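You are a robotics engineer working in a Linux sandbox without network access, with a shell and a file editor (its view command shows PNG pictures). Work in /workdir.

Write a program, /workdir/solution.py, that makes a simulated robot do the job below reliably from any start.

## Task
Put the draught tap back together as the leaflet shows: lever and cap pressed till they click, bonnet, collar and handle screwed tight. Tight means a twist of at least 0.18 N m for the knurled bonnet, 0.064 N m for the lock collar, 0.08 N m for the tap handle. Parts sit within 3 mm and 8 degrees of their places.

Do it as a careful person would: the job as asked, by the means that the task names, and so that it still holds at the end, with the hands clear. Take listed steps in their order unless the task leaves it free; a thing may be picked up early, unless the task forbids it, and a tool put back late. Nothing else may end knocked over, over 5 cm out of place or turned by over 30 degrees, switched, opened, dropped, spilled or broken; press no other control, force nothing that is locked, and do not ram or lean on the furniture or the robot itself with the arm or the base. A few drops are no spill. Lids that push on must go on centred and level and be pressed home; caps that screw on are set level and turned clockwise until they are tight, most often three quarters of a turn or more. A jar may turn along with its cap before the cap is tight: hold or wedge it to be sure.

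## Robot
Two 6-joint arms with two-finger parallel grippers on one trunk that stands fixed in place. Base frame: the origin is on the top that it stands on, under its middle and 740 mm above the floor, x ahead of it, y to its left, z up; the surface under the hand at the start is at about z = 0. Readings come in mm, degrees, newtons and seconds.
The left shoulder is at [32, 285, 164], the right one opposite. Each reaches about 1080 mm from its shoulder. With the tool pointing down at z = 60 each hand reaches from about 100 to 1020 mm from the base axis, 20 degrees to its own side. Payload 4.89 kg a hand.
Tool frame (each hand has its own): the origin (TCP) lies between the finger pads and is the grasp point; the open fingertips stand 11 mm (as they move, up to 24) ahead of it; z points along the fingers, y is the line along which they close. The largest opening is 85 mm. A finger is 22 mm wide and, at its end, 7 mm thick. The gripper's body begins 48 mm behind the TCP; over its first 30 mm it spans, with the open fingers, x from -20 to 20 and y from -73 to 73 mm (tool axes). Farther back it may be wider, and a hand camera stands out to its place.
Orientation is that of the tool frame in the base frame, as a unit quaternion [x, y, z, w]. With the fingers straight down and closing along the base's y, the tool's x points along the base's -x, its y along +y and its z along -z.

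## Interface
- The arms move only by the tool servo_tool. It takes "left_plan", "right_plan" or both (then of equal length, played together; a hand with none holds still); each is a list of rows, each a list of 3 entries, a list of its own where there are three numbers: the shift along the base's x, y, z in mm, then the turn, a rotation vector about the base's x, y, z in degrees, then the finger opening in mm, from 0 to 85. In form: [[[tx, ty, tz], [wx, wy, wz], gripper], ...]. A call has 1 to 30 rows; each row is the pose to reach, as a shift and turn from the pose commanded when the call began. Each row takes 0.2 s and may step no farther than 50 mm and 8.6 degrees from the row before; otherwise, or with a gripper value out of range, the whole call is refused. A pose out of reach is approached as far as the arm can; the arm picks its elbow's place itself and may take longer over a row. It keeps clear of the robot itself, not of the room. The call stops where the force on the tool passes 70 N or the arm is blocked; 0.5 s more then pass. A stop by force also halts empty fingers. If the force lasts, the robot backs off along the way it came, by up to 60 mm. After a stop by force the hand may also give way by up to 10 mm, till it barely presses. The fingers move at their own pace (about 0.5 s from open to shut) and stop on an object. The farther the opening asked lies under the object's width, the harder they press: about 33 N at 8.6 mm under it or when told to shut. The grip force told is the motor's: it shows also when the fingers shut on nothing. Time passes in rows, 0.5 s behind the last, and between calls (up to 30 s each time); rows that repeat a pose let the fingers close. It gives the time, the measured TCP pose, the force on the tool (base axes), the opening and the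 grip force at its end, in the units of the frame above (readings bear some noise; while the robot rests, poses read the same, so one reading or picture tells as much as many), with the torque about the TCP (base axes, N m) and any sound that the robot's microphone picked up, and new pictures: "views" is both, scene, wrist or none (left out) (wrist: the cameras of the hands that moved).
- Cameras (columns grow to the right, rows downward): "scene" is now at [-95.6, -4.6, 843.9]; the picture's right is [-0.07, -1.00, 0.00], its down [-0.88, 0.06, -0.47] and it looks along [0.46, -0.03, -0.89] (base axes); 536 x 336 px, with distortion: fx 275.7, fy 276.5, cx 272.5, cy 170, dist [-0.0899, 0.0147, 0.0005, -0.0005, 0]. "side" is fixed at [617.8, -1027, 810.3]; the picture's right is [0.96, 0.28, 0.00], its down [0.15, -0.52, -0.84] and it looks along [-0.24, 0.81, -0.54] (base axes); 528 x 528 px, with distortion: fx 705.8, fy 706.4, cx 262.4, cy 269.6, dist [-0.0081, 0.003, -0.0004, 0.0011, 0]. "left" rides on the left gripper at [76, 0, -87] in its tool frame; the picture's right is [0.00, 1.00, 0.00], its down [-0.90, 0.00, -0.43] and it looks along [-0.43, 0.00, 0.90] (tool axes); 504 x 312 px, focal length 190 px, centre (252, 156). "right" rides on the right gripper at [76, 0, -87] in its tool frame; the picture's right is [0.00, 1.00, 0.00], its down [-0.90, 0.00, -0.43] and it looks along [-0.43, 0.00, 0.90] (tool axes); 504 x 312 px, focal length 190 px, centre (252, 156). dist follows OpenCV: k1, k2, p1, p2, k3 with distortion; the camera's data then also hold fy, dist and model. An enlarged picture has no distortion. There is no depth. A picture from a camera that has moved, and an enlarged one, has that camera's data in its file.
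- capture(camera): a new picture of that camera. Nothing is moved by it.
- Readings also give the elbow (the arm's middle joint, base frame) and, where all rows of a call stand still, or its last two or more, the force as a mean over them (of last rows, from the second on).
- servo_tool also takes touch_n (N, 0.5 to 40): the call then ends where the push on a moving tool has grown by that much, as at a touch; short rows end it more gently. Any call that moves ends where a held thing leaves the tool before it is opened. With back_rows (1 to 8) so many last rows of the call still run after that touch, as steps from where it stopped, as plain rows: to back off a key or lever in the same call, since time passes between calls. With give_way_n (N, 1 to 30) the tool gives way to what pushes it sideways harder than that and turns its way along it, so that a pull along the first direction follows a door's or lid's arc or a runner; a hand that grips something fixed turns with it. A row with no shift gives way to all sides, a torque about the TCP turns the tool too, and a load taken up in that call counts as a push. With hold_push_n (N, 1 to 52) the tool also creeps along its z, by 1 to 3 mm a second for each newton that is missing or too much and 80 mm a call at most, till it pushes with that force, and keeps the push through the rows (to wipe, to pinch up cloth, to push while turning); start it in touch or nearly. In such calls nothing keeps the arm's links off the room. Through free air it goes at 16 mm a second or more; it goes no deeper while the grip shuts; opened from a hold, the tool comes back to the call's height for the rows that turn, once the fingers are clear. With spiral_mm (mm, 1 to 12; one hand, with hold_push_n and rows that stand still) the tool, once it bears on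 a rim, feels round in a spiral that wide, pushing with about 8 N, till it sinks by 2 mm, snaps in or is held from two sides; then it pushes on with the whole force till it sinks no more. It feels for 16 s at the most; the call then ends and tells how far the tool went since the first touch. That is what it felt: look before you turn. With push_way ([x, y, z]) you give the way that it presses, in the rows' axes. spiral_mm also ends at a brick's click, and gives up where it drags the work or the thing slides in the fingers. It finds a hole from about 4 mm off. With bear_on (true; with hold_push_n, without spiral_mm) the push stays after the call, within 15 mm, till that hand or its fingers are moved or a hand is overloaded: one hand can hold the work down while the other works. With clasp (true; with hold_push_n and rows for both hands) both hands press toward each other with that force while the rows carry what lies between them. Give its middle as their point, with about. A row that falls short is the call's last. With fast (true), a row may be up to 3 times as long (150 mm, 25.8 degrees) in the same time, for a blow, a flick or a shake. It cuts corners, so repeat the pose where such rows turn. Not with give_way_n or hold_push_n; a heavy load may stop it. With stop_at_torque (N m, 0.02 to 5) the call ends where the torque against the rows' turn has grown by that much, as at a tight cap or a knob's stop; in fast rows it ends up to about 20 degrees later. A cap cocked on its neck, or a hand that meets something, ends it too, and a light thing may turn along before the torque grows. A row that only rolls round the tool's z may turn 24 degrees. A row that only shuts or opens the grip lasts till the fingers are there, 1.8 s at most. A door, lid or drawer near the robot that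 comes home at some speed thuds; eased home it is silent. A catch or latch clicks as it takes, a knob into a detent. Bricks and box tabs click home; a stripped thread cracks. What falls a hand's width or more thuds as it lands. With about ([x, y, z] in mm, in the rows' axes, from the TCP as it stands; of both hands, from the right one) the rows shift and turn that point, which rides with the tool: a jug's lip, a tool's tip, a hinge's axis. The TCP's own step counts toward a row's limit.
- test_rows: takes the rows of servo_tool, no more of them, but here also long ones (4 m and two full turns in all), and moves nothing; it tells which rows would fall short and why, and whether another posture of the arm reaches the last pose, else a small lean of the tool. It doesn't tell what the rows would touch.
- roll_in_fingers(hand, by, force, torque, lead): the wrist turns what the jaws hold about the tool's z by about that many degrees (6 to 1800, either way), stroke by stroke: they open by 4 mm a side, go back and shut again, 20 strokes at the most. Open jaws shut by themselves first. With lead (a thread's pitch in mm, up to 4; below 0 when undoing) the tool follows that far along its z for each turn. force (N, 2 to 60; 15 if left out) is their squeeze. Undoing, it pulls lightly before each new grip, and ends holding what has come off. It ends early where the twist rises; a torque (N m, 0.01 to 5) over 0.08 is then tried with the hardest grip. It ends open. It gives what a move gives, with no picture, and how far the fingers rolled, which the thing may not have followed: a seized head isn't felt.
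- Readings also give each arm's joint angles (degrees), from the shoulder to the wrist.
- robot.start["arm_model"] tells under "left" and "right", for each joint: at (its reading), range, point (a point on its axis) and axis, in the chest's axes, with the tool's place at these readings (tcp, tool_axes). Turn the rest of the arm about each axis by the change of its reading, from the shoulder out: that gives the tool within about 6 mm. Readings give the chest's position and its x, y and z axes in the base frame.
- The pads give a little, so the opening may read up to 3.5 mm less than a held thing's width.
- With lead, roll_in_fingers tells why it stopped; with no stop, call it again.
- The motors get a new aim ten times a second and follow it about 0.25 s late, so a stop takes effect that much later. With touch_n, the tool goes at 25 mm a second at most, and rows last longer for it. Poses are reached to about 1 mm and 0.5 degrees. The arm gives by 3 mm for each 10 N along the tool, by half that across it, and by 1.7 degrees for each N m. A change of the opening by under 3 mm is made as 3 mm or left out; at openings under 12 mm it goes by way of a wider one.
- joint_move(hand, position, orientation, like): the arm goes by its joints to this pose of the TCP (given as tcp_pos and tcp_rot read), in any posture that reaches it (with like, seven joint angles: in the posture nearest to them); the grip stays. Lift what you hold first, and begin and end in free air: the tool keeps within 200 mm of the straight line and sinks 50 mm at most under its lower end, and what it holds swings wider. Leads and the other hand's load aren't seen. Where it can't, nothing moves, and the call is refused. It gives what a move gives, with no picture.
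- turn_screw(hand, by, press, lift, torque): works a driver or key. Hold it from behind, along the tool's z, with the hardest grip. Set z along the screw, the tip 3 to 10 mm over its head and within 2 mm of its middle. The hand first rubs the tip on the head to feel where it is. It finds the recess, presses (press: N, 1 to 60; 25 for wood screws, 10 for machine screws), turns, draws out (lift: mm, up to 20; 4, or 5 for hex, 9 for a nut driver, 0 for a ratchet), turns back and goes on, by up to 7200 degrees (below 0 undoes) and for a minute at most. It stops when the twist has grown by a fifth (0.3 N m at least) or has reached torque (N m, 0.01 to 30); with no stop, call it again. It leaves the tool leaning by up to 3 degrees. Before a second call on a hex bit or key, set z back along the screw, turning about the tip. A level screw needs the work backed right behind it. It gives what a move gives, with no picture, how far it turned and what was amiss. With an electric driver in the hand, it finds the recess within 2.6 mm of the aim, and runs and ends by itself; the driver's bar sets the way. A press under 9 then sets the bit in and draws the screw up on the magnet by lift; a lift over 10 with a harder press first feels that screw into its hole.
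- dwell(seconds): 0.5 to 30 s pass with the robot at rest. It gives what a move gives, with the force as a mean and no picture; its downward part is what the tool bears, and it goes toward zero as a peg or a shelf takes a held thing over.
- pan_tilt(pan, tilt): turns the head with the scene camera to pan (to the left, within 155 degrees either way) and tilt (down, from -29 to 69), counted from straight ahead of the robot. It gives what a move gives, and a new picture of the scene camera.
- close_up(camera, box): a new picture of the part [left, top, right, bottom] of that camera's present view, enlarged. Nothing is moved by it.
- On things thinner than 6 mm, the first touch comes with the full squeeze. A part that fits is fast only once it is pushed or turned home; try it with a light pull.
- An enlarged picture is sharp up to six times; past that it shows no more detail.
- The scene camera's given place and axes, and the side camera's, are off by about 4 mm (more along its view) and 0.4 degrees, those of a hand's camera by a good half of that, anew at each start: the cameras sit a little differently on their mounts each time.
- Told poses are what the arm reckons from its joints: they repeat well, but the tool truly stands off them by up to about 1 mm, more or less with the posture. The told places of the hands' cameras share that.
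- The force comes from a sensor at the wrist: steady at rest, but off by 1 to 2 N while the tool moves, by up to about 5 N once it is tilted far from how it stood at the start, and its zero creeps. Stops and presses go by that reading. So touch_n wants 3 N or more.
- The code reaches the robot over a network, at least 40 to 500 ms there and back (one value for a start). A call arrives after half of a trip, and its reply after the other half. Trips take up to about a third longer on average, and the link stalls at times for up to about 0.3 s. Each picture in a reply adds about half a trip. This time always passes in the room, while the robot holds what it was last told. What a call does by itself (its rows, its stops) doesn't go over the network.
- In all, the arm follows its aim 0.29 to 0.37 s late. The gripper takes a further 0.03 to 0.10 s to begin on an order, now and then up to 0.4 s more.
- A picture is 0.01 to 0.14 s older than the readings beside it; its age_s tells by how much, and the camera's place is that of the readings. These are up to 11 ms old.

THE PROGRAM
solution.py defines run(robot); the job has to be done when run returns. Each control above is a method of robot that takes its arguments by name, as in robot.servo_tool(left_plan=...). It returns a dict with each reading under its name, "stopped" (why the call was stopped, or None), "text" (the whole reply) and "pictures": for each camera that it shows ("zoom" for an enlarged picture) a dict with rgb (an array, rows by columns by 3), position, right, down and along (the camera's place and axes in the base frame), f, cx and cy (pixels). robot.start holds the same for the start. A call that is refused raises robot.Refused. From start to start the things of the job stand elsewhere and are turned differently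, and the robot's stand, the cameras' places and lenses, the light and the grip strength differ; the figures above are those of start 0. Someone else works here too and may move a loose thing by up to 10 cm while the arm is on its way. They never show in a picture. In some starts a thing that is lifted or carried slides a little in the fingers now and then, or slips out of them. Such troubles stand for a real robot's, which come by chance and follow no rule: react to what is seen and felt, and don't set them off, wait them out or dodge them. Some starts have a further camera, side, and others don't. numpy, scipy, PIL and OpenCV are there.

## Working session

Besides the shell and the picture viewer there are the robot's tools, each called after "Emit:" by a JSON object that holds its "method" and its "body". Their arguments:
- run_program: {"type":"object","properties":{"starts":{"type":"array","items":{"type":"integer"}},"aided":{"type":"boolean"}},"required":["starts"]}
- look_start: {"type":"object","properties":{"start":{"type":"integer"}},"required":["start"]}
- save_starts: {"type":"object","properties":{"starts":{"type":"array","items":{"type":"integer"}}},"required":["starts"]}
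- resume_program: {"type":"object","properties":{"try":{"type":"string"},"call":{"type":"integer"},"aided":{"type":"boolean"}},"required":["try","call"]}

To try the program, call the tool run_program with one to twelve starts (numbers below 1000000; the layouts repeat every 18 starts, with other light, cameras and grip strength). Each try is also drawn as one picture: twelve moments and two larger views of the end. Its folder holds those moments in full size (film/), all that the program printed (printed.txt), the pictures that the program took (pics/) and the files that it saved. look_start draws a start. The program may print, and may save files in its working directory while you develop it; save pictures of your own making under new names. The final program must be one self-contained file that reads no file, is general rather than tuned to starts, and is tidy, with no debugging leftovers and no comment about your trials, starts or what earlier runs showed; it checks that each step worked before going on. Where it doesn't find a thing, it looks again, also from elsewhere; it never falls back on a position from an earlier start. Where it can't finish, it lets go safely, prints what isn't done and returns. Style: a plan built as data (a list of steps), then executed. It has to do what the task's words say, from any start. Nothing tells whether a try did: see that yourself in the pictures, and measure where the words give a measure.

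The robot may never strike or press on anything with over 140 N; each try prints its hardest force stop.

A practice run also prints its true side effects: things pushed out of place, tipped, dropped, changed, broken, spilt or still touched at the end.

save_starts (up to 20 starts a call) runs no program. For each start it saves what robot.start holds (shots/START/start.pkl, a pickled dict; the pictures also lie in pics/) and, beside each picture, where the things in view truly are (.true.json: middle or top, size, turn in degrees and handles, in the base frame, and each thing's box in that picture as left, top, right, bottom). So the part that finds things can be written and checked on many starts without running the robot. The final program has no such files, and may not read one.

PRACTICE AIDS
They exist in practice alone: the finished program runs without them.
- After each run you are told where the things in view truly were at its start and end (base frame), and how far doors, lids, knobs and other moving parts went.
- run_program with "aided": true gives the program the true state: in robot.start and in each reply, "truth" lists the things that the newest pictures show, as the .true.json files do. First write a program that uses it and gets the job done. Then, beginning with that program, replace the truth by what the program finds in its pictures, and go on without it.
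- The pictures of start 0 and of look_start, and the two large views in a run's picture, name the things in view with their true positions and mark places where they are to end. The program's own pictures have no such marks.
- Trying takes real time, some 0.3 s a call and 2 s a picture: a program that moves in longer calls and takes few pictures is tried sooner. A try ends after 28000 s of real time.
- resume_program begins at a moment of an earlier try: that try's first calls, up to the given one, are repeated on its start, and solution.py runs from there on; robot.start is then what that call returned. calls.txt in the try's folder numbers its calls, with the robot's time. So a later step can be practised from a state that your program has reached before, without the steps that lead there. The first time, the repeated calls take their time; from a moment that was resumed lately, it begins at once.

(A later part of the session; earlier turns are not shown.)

```bash
cd /workdir && sed -n 301,600p src/g_job.py
```

```text
        hand.shift(short, 8)
        if hand.opening:
            hand.fingers(0)

    def check_hold(self):
        """Looks at how the held part now sits in the fingers; tells whether it has left its axis."""
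        hand, part = self.hand, self.hand.part
        pos, rot = hand.measured()
        pose = hand.held.out_of(pos, rot)
        fit = in_fingers(hand.look(pose.at(part.middle), 6 + max(part.middle, 14)), part, pose, rot)
        if fit.score < FAIR:
            return False
        hand.held = fit.into(pos, rot)
        return fit.axis is not pose.axis

    def put_down(self):
        """Puts the held part on a free spot of the table, such that it can be taken in a better way."""
        hand, part, held = self.hand, self.hand.part, self.hand.held
        lean, solids = lean_in_hand(held.axis), self.room.solids()
        pitches = [(lean + s + 180) % 360 - 180 for s in (0, part.lies, -part.lies, 180)[not part.stands:]]
        pitch = next((np.clip(p, -45, 52) for p in pitches if abs(p) < 62 and abs(held.axis[1]) < .7), 0)
        spots = np.array([(x, y, 0.) for x in range(140, 520, 40) for y in range(-320, 321, 40)
                          if np.hypot(x - hand.shoulder[0], abs(y) - abs(hand.shoulder[1])) > 340])
        room = np.min([solid.distance(spots + 8 * UP) for solid in solids + self.room.avoided], axis=0)
        freest, options = sorted(zip(spots, room), key=lambda s: -min(s[1], 110))[:60], []
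        for (spot, free), yaw in product(freest, range(0, 360, 30)):
            rot = aim(yaw, pitch)
            pose = held.out_of(np.zeros(3), rot)
            pads = [(rot @ [x, 0, fingertip(hand.gap)])[2] for x in (11, -11)]
            pos = spot - pose.at(part.middle) * [1, 1, 0] - UP * min(pose.base[2] + part.lowest(pose.axis), *pads)
            cost = np.linalg.norm(pos - hand.pos) / 10 - min(free, 110)
            options.append(Option(cost, hand, pos, rot, hand.gap, 15 * UP))

        def better(option):
            ways = grips(part, held.out_of(option.pos, option.rot), [hand])
            best = min(way.cost for way in ways)
            ways = [(way.pos, way.rot, way.short) for way in ways if way.cost < best + 15]
            return hand.shafts(ways, part.width + 9, solids, None).max() > 5

        option = self.go_to(options, suits=better) or self.go_to(options)
        if not option:
            raise Mishap(f'there is no room to put the {part.name} down')
        hand.go([(option.pos - 8 * UP, option.rot)], 1.5, touch_n=3.5)
        pose = self.let_go(30)
        self.left_at, self.left_way = pose.at(part.middle), pose.axis
        self.room.note(part, pose)
        self.room.avoid(self.left_at)

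    def let_go(self, rise):
        """Opens the fingers and draws them up; tells where the part was left."""
        hand = self.hand
        pose, gap = hand.held.out_of(hand.pos, hand.rot), hand.gap
        hand.part = hand.held = None
        hand.fingers(gap + 9)
        hand.shift(rise * UP, 10)
        return pose

    # ---- fitting a part

    def height(self):
        """The held part's base over the neck's rim."""
        return self.hand.held.out_of(*self.hand.measured()).base[2] - self.hand.neck[2]

    def over_neck(self, part):
        """Holds the part upright over the neck, with the wrist wound back if it is to be screwed on."""
        hand = self.hand
        point, options = hand.neck + UP * (self.top + 14), []
        for wound in (WOUND,) if part.tight else range(-150, 151, 15):
            rot = aim(hand.heading(point, aim(0)) + wound)
            rot = Rot.align_vectors([UP], [rot @ hand.held.axis])[0].as_matrix() @ rot
            options.append(Option(0, hand, point - rot @ hand.held.base, rot, hand.gap))
        solids = [solid for solid in self.room.solids() if solid.distance(hand.neck) > 2]

        def roomy(option):
            low = option.pos + UP * (part.home - self.top - 14)
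            return part.stands or hand.clearance([(low, option.rot)], part.width, solids)[0] > 3

        if not self.go_to(options, suits=roomy):
            raise Mishap(f'the {part.name} cannot be brought over the tap')

    def set_on(self, part):
        """Lowers the held part till it rests where it belongs, feeling for the way in if it is caught."""
        hand = self.hand
        hand.heard = ''
        if self.check_hold():
            if handlings(part, hand.held.axis) > (abs(lean_in_hand(hand.held.axis)) < 20):
                raise Mishap(f'the {part.name} has turned in the fingers')
            self.over_neck(part)
        if not hand.shift((part.rest + 2.5 - self.height()) * UP, 2, touch_n=4):
            hand.shift(-13 * UP, .7, touch_n=3.5)
        if self.height() > part.rest + 1.5:
            hand.play([(hand.pos, hand.rot)] * 3, hold_push_n=7, spiral_mm=3, push_way=[0, 0, -1])
        if self.height() > part.rest + part.leeway:
            raise Mishap(f'the {part.name} did not go in')

    def press(self, part):
        """Presses the part till it clicks: by its sides or, if it slides there, squared up and with the fingertips."""
        hand, rise = self.hand, part.shape.height - part.bite + 30

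        def clicks(depth, stride, force):
            hand.shift(-depth * UP, stride, touch_n=force)
            hand.go([hand.measured()])
            return 'snap' in hand.heard or 'click' in hand.heard

        if hand.part:
            clicked = clicks(self.height() - part.home + 7, 3.5, 25)
            self.let_go(rise)
            if clicked:
                return
        for force in (25, 35):
            for wound in (WOUND - 90, WOUND):
                self.regrip(part, part.home, wound)
            self.let_go(rise)
            hand.opening = 0
            hand.go([(hand.neck + UP * (part.rest + part.shape.height + fingertip(0) + 8), hand.rot)], 8)
            clicked = clicks(8 + part.rest - part.home + force / 3, 2, force)
            hand.shift(25 * UP)
            if clicked:
                return
        raise Mishap(f'the {part.name} did not click')

    def twist(self, angle, stride, **how):
        """Turns the hand clockwise round the neck, following the thread; tells how far it got and if it was stopped."""
        hand = self.hand
        pos, rot, yaw = hand.pos, hand.rot, hand.yaw(hand.pos, hand.rot)
        angles = np.linspace(0, angle, int(np.ceil(abs(angle) / stride)) + 1)[1:]
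        poses = [(hand.neck + turn(z=-a) @ (pos - hand.neck) - UP * max(a, 0) * PITCH / 360, turn(z=-a) @ rot)
                 for a in angles]
        stopped = any(hand.play(poses[i:i + 30], **how) for i in range(0, len(poses), 30))
        return yaw - hand.yaw(hand.pos, hand.rot), stopped

    def regrip(self, part, height, wound=WOUND):
        """Takes the part on the tap anew, with the hand upright and the wrist wound back."""
        hand = self.hand
        hand.part = None
        hand.fingers(max(part.width + 9, 29))
        pos = hand.neck + UP * (height + part.bite + fingertip(part.width))
        yaw = hand.yaw(hand.pos, hand.rot)
        if np.linalg.norm(hand.pos - pos) > .7 or hand.rot[2, 2] > -np.cos(np.radians(.5)):
            hand.go([(pos, aim(yaw))])
        self.twist(yaw - hand.heading(pos, aim(0)) - wound, 23)
        hand.part, hand.held = part, Pose(hand.neck + UP * height, UP).into(hand.pos, hand.rot)
        hand.fingers(0)

    def screw(self, part):
        """Starts the held part on its thread and turns it till it takes well over the twist that counts as tight."""
        hand, limit = self.hand, 1.25 * part.tight + .04
        free = hand.read('ft_force')[2]
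        hand.shift(-UP)
        turned, _ = self.twist(2 * WOUND, 8, stop_at_torque=limit)
        hand.shift(3 * UP, 1)
        if hand.read('ft_force')[2] > free - 2.5:
            if not part.sided:
                hand.held = hand.held.flipped(part.shape.height)
            raise Mishap(f"the {part.name}'s thread did not take" + ', so it may be upside down' * (not part.sided))
        hand.shift(-2 * UP)
        stops = taken = 0
        for _ in range(14):
            self.regrip(part, part.home if stops else max(part.home, part.rest - turned * PITCH / 360))
            angle, stopped = self.twist(2 * WOUND, 4 if stops else 18, stop_at_torque=limit)
            turned, stops = turned + angle, stopped * (stops + 1)
            if stops >= 2:
                taken = max(taken, self.tighten(part))
            if taken > part.tight + TORQUE_NOISE:
                break
        self.let_go(part.shape.height - part.bite + 10)
        if taken < part.tight:
            raise DeadEnd(f'the {part.name} does not come tight')
        print(f'{part.name}: it takes a twist of {taken:.2f} N m')

    def tighten(self, part):
        """Gives the part short strokes, as a weak grip needs many; tells the twist that it takes at rest."""
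        self.regrip(part, part.home)
        twists = [0.]
        while len(twists) < 25 and min(twists[-2:]) < part.tight + .05:
            self.twist(12, 4)
            twists.append(self.hand.read('ft_torque')[2])
        return sorted(twists)[-2]

    def drop(self, part):
        """Lets a part that has been set in the neck go."""
        self.let_go(self.top - part.rest + 18)

    def on_tap(self, part, least):
        """The part's base over the neck's rim, as the camera shows it from over the tap; None if it isn't there."""
        hand = self.hand
        poses = [Pose(hand.neck + UP * z, UP) for z in np.arange(part.home - 3.5, part.rest + 8, 1.5)]
        if part is SEAT:
            view = self.look_down(hand.neck, 20, [hand])
            return part.home if view and match(view, SEAT_BORE, poses, 1, .1)[0].score > GOOD else None
        pos = hand.neck + UP * (max(self.top, part.rest + part.shape.height) + 35)
        hand.opening, yaw = part.width + 9, hand.yaw(hand.pos, hand.rot)
        for swing in (0, np.copysign(100, hand.heading(pos, aim(0)) - yaw)):
            hand.follow(self.way(pos, aim(yaw + swing)))
            view = hand.look(hand.neck + UP * (part.home + part.middle + 3), 11 + max(part.middle, 14))
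            fits = [refine([view], part.shape, pose, (.15, .15, 2, .3, .3, .3)) for pose in poses]
            fit = max(fits, key=lambda fit: fit.score)
            if fit.score > least:
                return fit.base[2] - hand.neck[2]
        return None

    def fit(self, part, drive):
        """Fetches a part, sets it on, drives it home and looks at it there, mending whatever goes wrong on the way."""
        brought = seated = driven = False
        self.left_at, self.left_way, setbacks = None, 0 * UP, []
        for _ in range(16):
            try:
                if self.hand.part:
                    self.put_down()
                    brought = False
                height = self.on_tap(part, FAIR if seated else GOOD) if brought else None
                if height is None:
                    brought = seated = driven = False
                    self.fetch(part)
                    if handlings(part, self.hand.held.axis):
                        continue
                    self.over_neck(part)
                    brought = True
                    self.set_on(part)
                elif height < part.home + 3 and (driven or drive == 'drop'):
                    self.top = max(self.top, part.home + part.shape.height)
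                    self.room.stack = [Solid(self.hand.neck + UP * self.top / 2, (0, 0, self.top / 2), 13)]
                    return
                elif height > part.rest + 3:
                    self.regrip(part, height)
                    self.over_neck(part)
                    self.set_on(part)
                elif drive == 'screw':
                    self.regrip(part, height)
                seated = True
                getattr(self, drive)(part)
                driven = True
            except Slip:
                self.left_at, self.left_way, seated = self.hand.pos * [1, 1, 0], 0 * UP, False
                brought = brought or np.hypot(*(self.left_at - self.hand.neck)[:2]) < 60
                print(f'{part.name}: it slipped out of the fingers; looking for it')
            except Mishap as mishap:
                setbacks.append(str(mishap))
                if isinstance(mishap, DeadEnd) or setbacks.count(str(mishap)) > 3:
                    raise
                print(f'{part.name}: {mishap}; trying again')
        raise Mishap(f'the {part.name} is not in its place')

    def clear_off(self):
        for hand in sorted(self.hands.values(), key=lambda h: h is not self.hand):
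            hand.park()

    def give_up(self):
        """Puts down what is held and moves the hands away, as far as that can be done."""
        for _ in range(3):
            with suppress(Mishap, self.robot.Refused):
                if self.hand.part:
                    self.put_down()
        with suppress(Mishap, self.robot.Refused):
            self.clear_off()


PLAN = [
    ('find the tap', 'find_tap', ()),
    ('measure the neck with the left hand', 'measure_neck', ('left',)),
    ('measure the neck with the right hand', 'measure_neck', ('right',)),
    ('drop in the ball seat', 'fit', (SEAT, 'drop')),
    ('press in the ball lever', 'fit', (LEVER, 'press')),
    ('put on the bearing cup', 'fit', (CUP, 'drop')),
    ('screw on the bonnet', 'fit', (BONNET, 'screw')),
    ('screw on the lock collar', 'fit', (COLLAR, 'screw')),
    ('screw on the handle', 'fit', (HANDLE, 'screw')),
    ('press on the cap', 'fit', (CAP, 'press')),
    ('move the hands clear', 'clear_off', ()),
]


def run(robot):
    job = Job(robot)
    for i, (words, action, arguments) in enumerate(PLAN):
        try:
            getattr(job, action)(*arguments)
        except Exception as trouble:
            print(f'Stopped: {trouble}. Not done: {"; ".join(step[0] for step in PLAN[i:])}.')
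            job.give_up()
            return
        print(f'Done: {words}.')
```

Emit:
{"method": "run_program", "body": {"starts": [309,310,311,312,313,314,315,316,317,318,319,320]}}

```text
start 309: the program ran to its end; ended at 672 s after 364 calls; force stops 0; side effects: none; picture: runs/074_start309/film.png
truly, at the start (base frame, mm): ball seat middle [179.0, 209.0, 5.0], turned 141.0 degrees; bearing cup middle [188.0, -27.0, 5.0], turned -35.0 degrees; ball lever middle [264.0, 142.0, 6.0], turned -87.0 degrees; knurled bonnet middle [-30.0, 160.0, 9.0], turned 137.0 degrees; lock collar middle [324.0, 216.0, 5.0], turned -63.0 degrees; tap handle middle [214.0, -172.0, 58.0], turned -72.0 degrees; handle cap middle [49.0, -115.0, 10.0], turned -50.0 degrees; tap leaflet middle [524.0, 142.0, 133.0], turned -94.0 degrees
truly, at the end (base frame, mm): ball seat middle [225.0, 70.0, 104.0], turned 54.0 degrees; bearing cup middle [225.0, 70.0, 119.0], turned -65.0 degrees; ball lever middle [225.0, 70.0, 122.0], turned 178.0 degrees; knurled bonnet middle [225.0, 70.0, 118.0], turned 39.0 degrees; lock collar middle [225.0, 70.0, 134.0], turned -72.0 degrees; tap handle middle [225.0, 70.0, 186.0], turned -16.0 degrees; handle cap middle [225.0, 70.0, 236.0], turned -53.0 degrees; tap leaflet middle [524.0, 142.0, 133.0], turned -94.0 degrees
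Done: find the tap.
Done: measure the neck with the left hand.
Done: measure the neck with the right hand.
Done: drop in the ball seat.
Done: press in the ball lever.
Done: put on the bearing cup.
bonnet: it takes a twist of 0.24 N m
Done: screw on the bonnet.
lock collar: it takes a twist of 0.13 N m
Done: screw on the lock collar.
handle: it takes a twist of 0.27 N m
Done: screw on the handle.
Done: press on the cap.
Done: move the hands clear.

start 310: the program ran to its end; ended at 767 s after 409 calls; force stops 0; side effects: none; picture: runs/074_start310/film.png
truly, at the start (base frame, mm): ball seat middle [409.0, -15.0, 5.0], turned 137.0 degrees; bearing cup middle [451.0, -60.0, 5.0], turned 111.0 degrees; ball lever middle [419.0, 155.0, 6.0], turned 123.0 degrees; knurled bonnet middle [131.0, 135.0, 9.0], turned 56.0 degrees; lock collar middle [318.0, 186.0, 5.0], turned 80.0 degrees; tap handle middle [409.0, -197.0, 58.0], turned -100.0 degrees; handle cap middle [223.0, 62.0, 10.0], turned -129.0 degrees; tap leaflet middle [609.0, 48.0, 133.0], turned -80.0 degrees; drying board middle [415.0, -163.0, 14.0], turned -100.0 degrees
truly, at the end (base frame, mm): ball seat middle [325.0, 20.0, 103.0], turned 138.0 degrees; bearing cup middle [325.0, 20.0, 119.0], turned 90.0 degrees; ball lever middle [325.0, 20.0, 122.0], turned 10.0 degrees; knurled bonnet middle [325.0, 20.0, 118.0], turned -95.0 degrees; lock collar middle [325.0, 20.0, 134.0], turned 12.0 degrees; tap handle middle [325.0, 20.0, 186.0], turned -37.0 degrees; handle cap middle [325.0, 20.0, 236.0], turned -118.0 degrees
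Done: find the tap.
Done: measure the neck with the left hand.
Done: measure the neck with the right hand.
Done: drop in the ball seat.
Done: press in the ball lever.
Done: put on the bearing cup.
bonnet: it takes a twist of 0.24 N m
Done: screw on the bonnet.
lock collar: it slipped out of the fingers; looking for it
lock collar: it takes a twist of 0.13 N m
Done: screw on the lock collar.
handle: it takes a twist of 0.20 N m
Done: screw on the handle.
cap: the cap is no longer as it was seen; looking again
Done: press on the cap.
Done: move the hands clear.

start 311: the program ran to its end; ended at 737 s after 372 calls; force stops 0; side effects: none; picture: runs/074_start311/film.png
truly, at the start (base frame, mm): ball seat middle [342.0, -112.0, 5.0], turned 93.0 degrees; bearing cup middle [297.0, -204.0, 5.0], turned -170.0 degrees; ball lever middle [245.0, -306.0, 6.0], turned -94.0 degrees; knurled bonnet middle [422.0, 303.0, 9.0], turned 134.0 degrees; lock collar middle [339.0, 351.0, 5.0], turned 175.0 degrees; tap handle middle [438.0, -173.0, 58.0], turned -86.0 degrees; handle cap middle [181.0, -59.0, 10.0], turned -97.0 degrees; tap leaflet middle [593.0, -17.0, 133.0], turned -89.0 degrees; drying board middle [436.0, -138.0, 14.0], turned -86.0 degrees
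truly, at the end (base frame, mm): ball seat middle [325.0, 20.0, 103.0], turned 92.0 degrees; bearing cup middle [325.0, 20.0, 119.0], turned 178.0 degrees; ball lever middle [325.0, 20.0, 122.0], turned 152.0 degrees; knurled bonnet middle [325.0, 20.0, 118.0], turned -95.0 degrees; lock collar middle [325.0, 20.0, 134.0], turned 154.0 degrees; tap handle middle [325.0, 20.0, 186.0], turned -38.0 degrees; handle cap middle [325.0, 20.0, 236.0], turned -113.0 degrees
Done: find the tap.
Done: measure the neck with the left hand.
Done: measure the neck with the right hand.
Done: drop in the ball seat.
ball lever: the ball lever is no longer as it was seen; looking again
Done: press in the ball lever.
Done: put on the bearing cup.
bonnet: it takes a twist of 0.23 N m
Done: screw on the bonnet.
lock collar: it takes a twist of 0.23 N m
Done: screw on the lock collar.
handle: it takes a twist of 0.28 N m
Done: screw on the handle.
Done: press on the cap.
Done: move the hands clear.

start 312: the program ran to its end; ended at 693 s after 388 calls; force stops 0; side effects: none; picture: runs/074_start312/film.png
truly, at the start (base frame, mm): ball seat middle [475.0, 141.0, 5.0], turned -137.0 degrees; bearing cup middle [432.0, 96.0, 5.0], turned 75.0 degrees; ball lever middle [222.0, 24.0, 6.0], turned -26.0 degrees; knurled bonnet middle [270.0, 174.0, 9.0], turned -126.0 degrees; lock collar middle [170.0, -47.0, 5.0], turned -147.0 degrees; tap handle middle [365.0, -119.0, 58.0], turned -101.0 degrees; handle cap middle [324.0, 188.0, 10.0], turned 174.0 degrees; tap leaflet middle [630.0, -22.0, 133.0], turned -83.0 degrees; drying board middle [371.0, -85.0, 14.0], turned -101.0 degrees
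truly, at the end (base frame, mm): ball seat middle [325.0, 70.0, 104.0], turned -139.0 degrees; bearing cup middle [325.0, 71.0, 119.0], turned 31.0 degrees; ball lever middle [325.0, 70.0, 122.0], turned 133.0 degrees; knurled bonnet middle [325.0, 70.0, 118.0], turned 85.0 degrees; lock collar middle [325.0, 70.0, 134.0], turned -162.0 degrees; tap handle middle [325.0, 70.0, 186.0], turned -54.0 degrees; handle cap middle [325.0, 70.0, 236.0], turned 168.0 degrees
Done: find the tap.
Done: measure the neck with the left hand.
Done: measure the neck with the right hand.
Done: drop in the ball seat.
Done: press in the ball lever.
bearing cup: the bearing cup is no longer as it was seen; looking again
Done: put on the bearing cup.
bonnet: it takes a twist of 0.23 N m
Done: screw on the bonnet.
lock collar: it takes a twist of 0.15 N m
Done: screw on the lock collar.
handle: it takes a twist of 0.26 N m
Done: screw on the handle.
Done: press on the cap.
Done: move the hands clear.

start 313: the program ran to its end; ended at 737 s after 374 calls; force stops 0; side effects: none; picture: runs/074_start313/film.png
truly, at the start (base frame, mm): ball seat middle [390.0, 223.0, 5.0], turned 80.0 degrees; bearing cup middle [435.0, -30.0, 5.0], turned 120.0 degrees; ball lever middle [175.0, -119.0, 6.0], turned -102.0 degrees; knurled bonnet middle [188.0, 50.0, 9.0], turned 158.0 degrees; lock collar middle [482.0, -15.0, 5.0], turned 84.0 degrees; tap handle middle [416.0, -209.0, 58.0], turned -87.0 degrees; handle cap middle [304.0, -186.0, 10.0], turned 33.0 degrees; drying board middle [415.0, -174.0, 14.0], turned -87.0 degrees; tap leaflet middle [637.0, 20.0, 133.0], turned -98.0 degrees
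truly, at the end (base frame, mm): ball seat middle [325.0, 20.0, 104.0], turned 65.0 degrees; bearing cup middle [325.0, 20.0, 119.0], turned 88.0 degrees; ball lever middle [325.0, 20.0, 122.0], turned 105.0 degrees; knurled bonnet middle [325.0, 20.0, 118.0], turned -62.0 degrees; lock collar middle [325.0, 20.0, 134.0], turned 43.0 degrees; tap handle middle [325.0, 20.0, 186.0], turned 46.0 degrees; handle cap middle [325.0, 20.0, 236.0], turned 32.0 degrees
Done: find the tap.
Done: measure the neck with the left hand.
Done: measure the neck with the right hand.
Done: drop in the ball seat.
Done: press in the ball lever.
Done: put on the bearing cup.
bonnet: it takes a twist of 0.22 N m
Done: screw on the bonnet.
lock collar: it takes a twist of 0.14 N m
Done: screw on the lock collar.
handle: it takes a twist of 0.25 N m
Done: screw on the handle.
Done: press on the cap.
Done: move the hands clear.

start 314: the program ran to its end; ended at 561 s after 305 calls; force stops 0; side effects: none; picture: runs/074_start314/film.png
truly, at the start (base frame, mm): ball seat middle [470.0, -96.0, 5.0], turned 111.0 degrees; bearing cup middle [480.0, -21.0, 5.0], turned 117.0 degrees; ball lever middle [197.0, -58.0, 6.0], turned -90.0 degrees; knurled bonnet middle [332.0, -120.0, 9.0], turned 11.0 degrees; lock collar middle [235.0, 28.0, 5.0], turned 13.0 degrees; tap handle middle [392.0, -276.0, 58.0], turned -123.0 degrees; handle cap middle [312.0, -256.0, 10.0], turned -100.0 degrees; tap leaflet middle [613.0, 58.0, 133.0], turned -90.0 degrees; drying board middle [411.0, -247.0, 14.0], turned -123.0 degrees
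truly, at the end (base frame, mm): ball seat middle [325.0, -30.0, 104.0], turned 101.0 degrees; bearing cup middle [325.0, -30.0, 119.0], turned 89.0 degrees; ball lever middle [325.0, -30.0, 122.0], turned -27.0 degrees; knurled bonnet middle [325.0, -30.0, 118.0], turned -114.0 degrees; lock collar middle [325.0, -30.0, 134.0], turned 28.0 degrees; tap handle middle [325.0, -30.0, 186.0], turned 3.0 degrees; handle cap middle [325.0, -30.0, 236.0], turned -106.0 degrees; drying board middle [411.0, -247.0, 14.0], turned -123.0 degrees
Done: find the tap.
Done: measure the neck with the left hand.
Done: measure the neck with the right hand.
Done: drop in the ball seat.
Done: press in the ball lever.
Done: put on the bearing cup.
bonnet: it takes a twist of 0.24 N m
Done: screw on the bonnet.
lock collar: it takes a twist of 0.14 N m
Done: screw on the lock collar.
handle: it takes a twist of 0.32 N m
Done: screw on the handle.
Done: press on the cap.
Done: move the hands clear.

start 315: the program ran to its end; ended at 731 s after 386 calls; force stops 0; side effects: none; picture: runs/074_start315/film.png
truly, at the start (base frame, mm): ball seat middle [310.0, -151.0, 5.0], turned -109.0 degrees; bearing cup middle [180.0, -105.0, 5.0], turned 61.0 degrees; ball lever middle [293.0, -61.0, 12.0], turned -142.0 degrees; knurled bonnet middle [435.0, 139.0, 9.0], turned -13.0 degrees; lock collar middle [435.0, 71.0, 5.0], turned -21.0 degrees; tap handle middle [464.0, -245.0, 58.0], turned -60.0 degrees; handle cap middle [189.0, 67.0, 10.0], turned -48.0 degrees; tap leaflet middle [617.0, 119.0, 133.0], turned -94.0 degrees; drying board middle [446.0, -215.0, 14.0], turned -60.0 degrees
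truly, at the end (base frame, mm): ball seat middle [325.0, -30.0, 103.0], turned -111.0 degrees; bearing cup middle [325.0, -30.0, 119.0], turned 28.0 degrees; ball lever middle [325.0, -30.0, 122.0], turned -71.0 degrees; knurled bonnet middle [325.0, -30.0, 118.0], turned 139.0 degrees; lock collar middle [325.0, -30.0, 134.0], turned -89.0 degrees; tap handle middle [325.0, -30.0, 186.0], turned -6.0 degrees; handle cap middle [325.0, -30.0, 236.0], turned -48.0 degrees; drying board middle [446.0, -215.0, 14.0], turned -60.0 degrees
Done: find the tap.
Done: measure the neck with the left hand.
Done: measure the neck with the right hand.
Done: drop in the ball seat.
Done: press in the ball lever.
Done: put on the bearing cup.
bonnet: it takes a twist of 0.32 N m
Done: screw on the bonnet.
lock collar: it takes a twist of 0.13 N m
Done: screw on the lock collar.
handle: it takes a twist of 0.22 N m
Done: screw on the handle.
Done: press on the cap.
Done: move the hands clear.

start 316: the program ran to its end; ended at 810 s after 387 calls; force stops 0; side effects: none; picture: runs/074_start316/film.png
truly, at the start (base frame, mm): ball seat middle [185.0, 97.0, 5.0], turned 29.0 degrees; bearing cup middle [236.0, 2.0, 5.0], turned 174.0 degrees; ball lever middle [357.0, 8.0, 6.0], turned -51.0 degrees; knurled bonnet middle [76.0, 230.0, 9.0], turned 130.0 degrees; lock collar middle [216.0, 315.0, 5.0], turned 55.0 degrees; tap handle middle [357.0, -122.0, 58.0], turned -85.0 degrees; handle cap middle [255.0, -214.0, 10.0], turned -61.0 degrees; tap leaflet middle [541.0, 234.0, 133.0], turned -106.0 degrees; drying board middle [354.0, -87.0, 14.0], turned -85.0 degrees
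truly, at the end (base frame, mm): ball seat middle [275.0, 120.0, 103.0], turned 10.0 degrees; bearing cup middle [276.0, 120.0, 119.0], turned 152.0 degrees; ball lever middle [275.0, 120.0, 122.0], turned -128.0 degrees; knurled bonnet middle [275.0, 120.0, 118.0], turned -21.0 degrees; lock collar middle [275.0, 120.0, 134.0], turned 87.0 degrees; tap handle middle [275.0, 120.0, 186.0], turned -33.0 degrees; handle cap middle [275.0, 120.0, 236.0], turned -66.0 degrees; tap leaflet middle [541.0, 234.0, 133.0], turned -106.0 degrees
Done: find the tap.
Done: measure the neck with the left hand.
Done: measure the neck with the right hand.
ball seat: the ball seat is no longer as it was seen; looking again
Done: drop in the ball seat.
Done: press in the ball lever.
Done: put on the bearing cup.
bonnet: it takes a twist of 0.25 N m
Done: screw on the bonnet.
lock collar: it takes a twist of 0.18 N m
Done: screw on the lock collar.
handle: it takes a twist of 0.34 N m
Done: screw on the handle.
Done: press on the cap.
Done: move the hands clear.

start 317: the program ran to its end; ended at 712 s after 387 calls; force stops 0; side effects: none; picture: runs/074_start317/film.png
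truly, at the start (base frame, mm): bearing cup middle [311.0, -306.0, 5.0], turned 108.0 degrees; ball lever middle [366.0, 22.0, 6.0], turned 29.0 degrees; knurled bonnet middle [411.0, 155.0, 9.0], turned 113.0 degrees; lock collar middle [411.0, 100.0, 5.0], turned 171.0 degrees; tap handle middle [307.0, -167.0, 58.0], turned -96.0 degrees; handle cap middle [407.0, -45.0, 10.0], turned 101.0 degrees; tap leaflet middle [581.0, 112.0, 133.0], turned -85.0 degrees; drying board middle [310.0, -132.0, 14.0], turned -96.0 degrees
truly, at the end (base frame, mm): bearing cup middle [275.0, 70.0, 119.0], turned 124.0 degrees; ball lever middle [275.0, 70.0, 122.0], turned -172.0 degrees; knurled bonnet middle [275.0, 70.0, 118.0], turned -86.0 degrees; lock collar middle [275.0, 70.0, 134.0], turned -46.0 degrees; tap handle middle [275.0, 70.0, 186.0], turned -45.0 degrees; handle cap middle [275.0, 70.0, 236.0], turned 106.0 degrees; tap leaflet middle [581.0, 112.0, 133.0], turned -85.0 degrees
Done: find the tap.
Done: measure the neck with the left hand.
Done: measure the neck with the right hand.
Done: drop in the ball seat.
Done: press in the ball lever.
Done: put on the bearing cup.
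bonnet: it takes a twist of 0.25 N m
Done: screw on the bonnet.
lock collar: it takes a twist of 0.23 N m
Done: screw on the lock collar.
handle: it takes a twist of 0.31 N m
Done: screw on the handle.
Done: press on the cap.
Done: move the hands clear.

start 318: the program ran to its end; ended at 650 s after 348 calls; force stops 0; side effects: none; picture: runs/074_start318/film.png
truly, at the start (base frame, mm): ball seat middle [385.0, 137.0, 5.0], turned -149.0 degrees; bearing cup middle [440.0, -68.0, 5.0], turned -13.0 degrees; ball lever middle [253.0, -169.0, 6.0], turned -94.0 degrees; knurled bonnet middle [322.0, -53.0, 9.0], turned 100.0 degrees; lock collar middle [178.0, 0.0, 5.0], turned 144.0 degrees; tap handle middle [386.0, -229.0, 58.0], turned -91.0 degrees; handle cap middle [214.0, -109.0, 10.0], turned 21.0 degrees; tap leaflet middle [595.0, 12.0, 133.0], turned -86.0 degrees; drying board middle [386.0, -194.0, 14.0], turned -91.0 degrees
truly, at the end (base frame, mm): ball seat middle [325.0, 20.0, 104.0], turned -160.0 degrees; bearing cup middle [325.0, 20.0, 119.0], turned -24.0 degrees; ball lever middle [325.0, 20.0, 122.0], turned 35.0 degrees; knurled bonnet middle [325.0, 20.0, 118.0], turned 47.0 degrees; lock collar middle [325.0, 20.0, 134.0], turned 63.0 degrees; tap handle middle [325.0, 20.0, 186.0], turned 41.0 degrees; handle cap middle [325.0, 20.0, 236.0], turned 23.0 degrees
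Done: find the tap.
Done: measure the neck with the left hand.
Done: measure the neck with the right hand.
Done: drop in the ball seat.
Done: press in the ball lever.
Done: put on the bearing cup.
bonnet: it takes a twist of 0.38 N m
Done: screw on the bonnet.
lock collar: it takes a twist of 0.21 N m
Done: screw on the lock collar.
handle: it takes a twist of 0.33 N m
Done: screw on the handle.
Done: press on the cap.
Done: move the hands clear.

start 319: the program ran to its end; ended at 664 s after 365 calls; force stops 0; side effects: none; picture: runs/074_start319/film.png
truly, at the start (base frame, mm): ball seat middle [274.0, 151.0, 5.0], turned -59.0 degrees; bearing cup middle [256.0, -269.0, 5.0], turned -82.0 degrees; ball lever middle [151.0, -98.0, 6.0], turned -92.0 degrees; knurled bonnet middle [404.0, -3.0, 9.0], turned -70.0 degrees; lock collar middle [397.0, 198.0, 5.0], turned -31.0 degrees; tap handle middle [376.0, -262.0, 58.0], turned -77.0 degrees; handle cap middle [322.0, 84.0, 10.0], turned 0.0 degrees; tap leaflet middle [566.0, 79.0, 133.0], turned -98.0 degrees; drying board middle [368.0, -228.0, 14.0], turned -77.0 degrees
truly, at the end (base frame, mm): ball seat middle [275.0, -30.0, 104.0], turned -64.0 degrees; bearing cup middle [275.0, -30.0, 119.0], turned -66.0 degrees; ball lever middle [275.0, -30.0, 122.0], turned 107.0 degrees; knurled bonnet middle [275.0, -30.0, 118.0], turned 51.0 degrees; lock collar middle [275.0, -30.0, 134.0], turned -48.0 degrees; tap handle middle [275.0, -30.0, 186.0], turned -21.0 degrees; handle cap middle [275.0, -30.0, 236.0], turned -4.0 degrees; drying board middle [368.0, -228.0, 14.0], turned -77.0 degrees
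Done: find the tap.
Done: measure the neck with the left hand.
Done: measure the neck with the right hand.
Done: drop in the ball seat.
Done: press in the ball lever.
Done: put on the bearing cup.
bonnet: it takes a twist of 0.44 N m
Done: screw on the bonnet.
lock collar: it takes a twist of 0.17 N m
Done: screw on the lock collar.
handle: it takes a twist of 0.29 N m
Done: screw on the handle.
Done: press on the cap.
Done: move the hands clear.

start 320: the program ran to its end; ended at 734 s after 419 calls; force stops 0; side effects: none; picture: runs/074_start320/film.png
truly, at the start (base frame, mm): ball seat middle [439.0, 30.0, 5.0], turned 138.0 degrees; bearing cup middle [354.0, -133.0, 5.0], turned 26.0 degrees; ball lever middle [344.0, -251.0, 16.0], turned -58.0 degrees; knurled bonnet middle [237.0, 1.0, 9.0], turned -139.0 degrees; lock collar middle [445.0, 90.0, 5.0], turned -139.0 degrees; tap handle middle [317.0, -282.0, 58.0], turned -100.0 degrees; handle cap middle [309.0, -133.0, 10.0], turned -163.0 degrees; tap leaflet middle [585.0, -9.0, 133.0], turned -92.0 degrees; drying board middle [323.0, -247.0, 14.0], turned -100.0 degrees
truly, at the end (base frame, mm): ball seat middle [325.0, -30.0, 103.0], turned 132.0 degrees; bearing cup middle [325.0, -30.0, 119.0], turned -5.0 degrees; ball lever middle [325.0, -30.0, 122.0], turned 170.0 degrees; knurled bonnet middle [325.0, -30.0, 118.0], turned 100.0 degrees; lock collar middle [325.0, -30.0, 134.0], turned -143.0 degrees; tap handle middle [325.0, -30.0, 186.0], turned -39.0 degrees; handle cap middle [325.0, -30.0, 236.0], turned -169.0 degrees; drying board middle [323.0, -247.0, 14.0], turned -100.0 degrees
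Done: find the tap.
Done: measure the neck with the left hand.
Done: measure the neck with the right hand.
Done: drop in the ball seat.
ball lever: it slipped out of the fingers; looking for it
ball lever: it slipped out of the fingers; looking for it
Done: press in the ball lever.
Done: put on the bearing cup.
bonnet: it slipped out of the fingers; looking for it
bonnet: it takes a twist of 0.30 N m
Done: screw on the bonnet.
lock collar: it slipped out of the fingers; looking for it
lock collar: it takes a twist of 0.21 N m
Done: screw on the lock collar.
handle: it takes a twist of 0.30 N m
Done: screw on the handle.
Done: press on the cap.
Done: move the hands clear.
```

View /workdir/runs/074_start317/film.png

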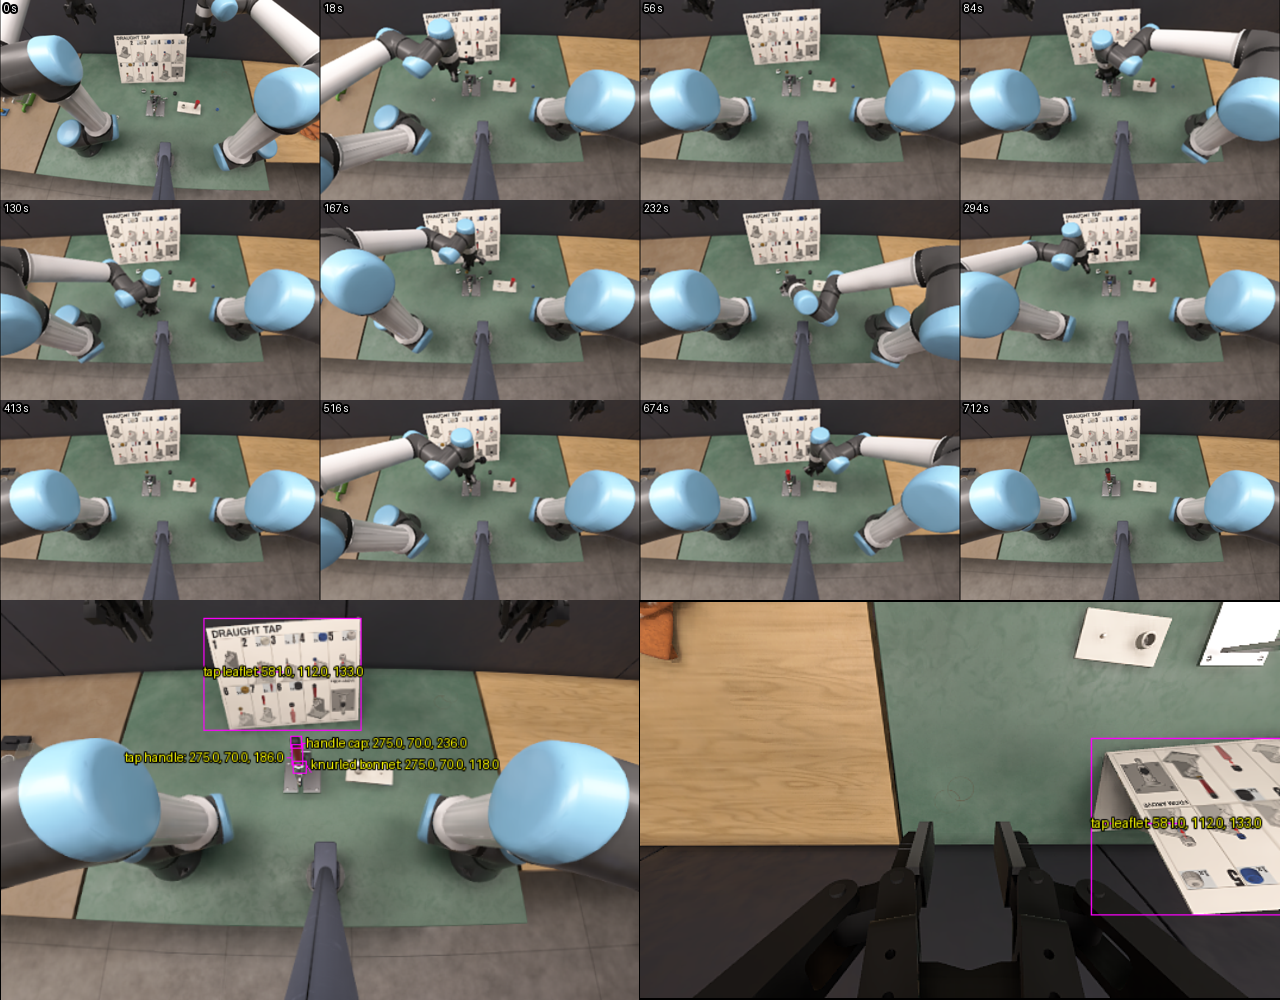

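View /workdir/runs/074_start320/film.png

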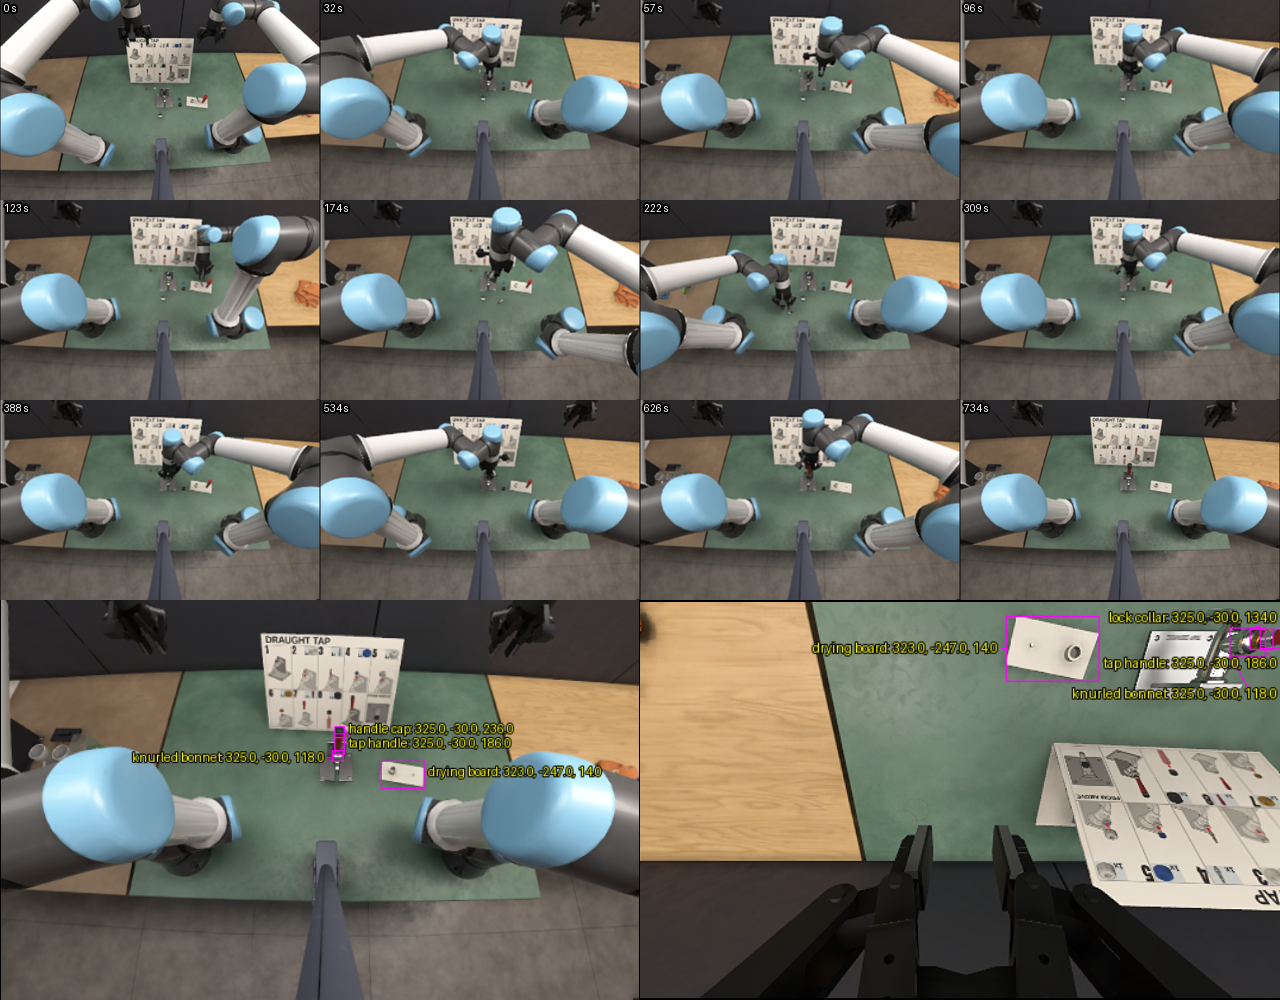

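```bash
cd /workdir && ls runs/074_start317 runs/074_start317/pics | head -80; cat runs/074_start317/printed.txt; sed -n 50,100p runs/074_start317/calls.txt | cut -c1-160
```

```text
runs/074_start317:
calls.txt
film
film.png
pics
printed.txt
solution.py

runs/074_start317/pics:
000_left.json
000_left.png
000_right.json
000_right.png
000_scene.json
000_scene.png
000_side.json
000_side.png
006_scene.json
006_scene.png
007_zoom.json
007_zoom.png
008_zoom.json
008_zoom.png
009_zoom.json
009_zoom.png
010_zoom.json
010_zoom.png
015_zoom.json
015_zoom.png
020_zoom.json
020_zoom.png
024_zoom.json
024_zoom.png
027_zoom.json
027_zoom.png
031_zoom.json
031_zoom.png
034_zoom.json
034_zoom.png
047_zoom.json
047_zoom.png
050_zoom.json
050_zoom.png
053_zoom.json
053_zoom.png
057_zoom.json
057_zoom.png
060_zoom.json
060_zoom.png
064_zoom.json
064_zoom.png
071_zoom.json
071_zoom.png
075_zoom.json
075_zoom.png
079_zoom.json
079_zoom.png
086_zoom.json
086_zoom.png
090_zoom.json
090_zoom.png
105_zoom.json
105_zoom.png
108_zoom.json
108_zoom.png
116_zoom.json
116_zoom.png
124_zoom.json
124_zoom.png
128_zoom.json
128_zoom.png
131_zoom.json
131_zoom.png
150_zoom.json
150_zoom.png
154_zoom.json
154_zoom.png
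163_zoom.json
163_zoom.png
173_zoom.json
Done: find the tap.
Done: measure the neck with the left hand.
Done: measure the neck with the right hand.
Done: drop in the ball seat.
Done: press in the ball lever.
Done: put on the bearing cup.
bonnet: it takes a twist of 0.25 N m
Done: screw on the bonnet.
lock collar: it takes a twist of 0.23 N m
Done: screw on the lock collar.
handle: it takes a twist of 0.31 N m
Done: screw on the handle.
Done: press on the cap.
Done: move the hands clear.
50 74.4 s test_rows
51 78.3 s servo_tool
52 78.4 s close_up
53 80.8 s servo_tool
54 84.1 s servo_tool
55 85.3 s servo_tool
56 85.9 s test_rows
57 88.5 s servo_tool
58 88.7 s close_up
59 90.5 s test_rows
60 92.9 s servo_tool
61 93.0 s close_up
62 94.8 s test_rows
63 97.4 s servo_tool
64 97.6 s close_up
65 98.2 s test_rows
66 102.2 s servo_tool
67 106.0 s servo_tool
68 106.2 s test_rows
69 110.2 s servo_tool
70 110.3 s close_up
71 113.3 s test_rows
72 116.7 s servo_tool
73 117.0 s close_up
74 118.5 s servo_tool
75 120.5 s servo_tool
76 121.7 s servo_tool
77 123.3 s servo_tool
78 124.1 s test_rows
79 126.7 s servo_tool
80 130.1 s servo_tool
81 131.3 s servo_tool
82 133.1 s servo_tool
83 133.5 s test_rows
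84 138.1 s servo_tool
85 138.2 s close_up
86 141.0 s test_rows
87 143.0 s servo_tool
88 143.1 s close_up
89 144.6 s servo_tool
90 146.7 s servo_tool
91 147.9 s servo_tool
92 149.5 s servo_tool
93 149.7 s test_rows
94 152.3 s servo_tool
95 152.4 s close_up
96 155.5 s servo_tool
97 157.6 s servo_tool
98 159.0 s servo_tool
99 160.6 s servo_tool
100 160.9 s test_rows
```

```bash
cd /workdir && python - <<'E'
from PIL import Image, ImageDraw
fs=['064','071','075','079','086','090','105','108','116','124']
W,H=420,260
im=Image.new('RGB',(W*4,H*3))
for i,f in enumerate(fs):
    p=Image.open(f'runs/074_start317/pics/{f}_zoom.png').convert('RGB').resize((W,H))
    ImageDraw.Draw(p).text((4,4),f,fill=(255,255,0))
    im.paste(p,(i%4*W,i//4*H))
im.save('v/seat317.png')
E
```

```text
(no output)
```

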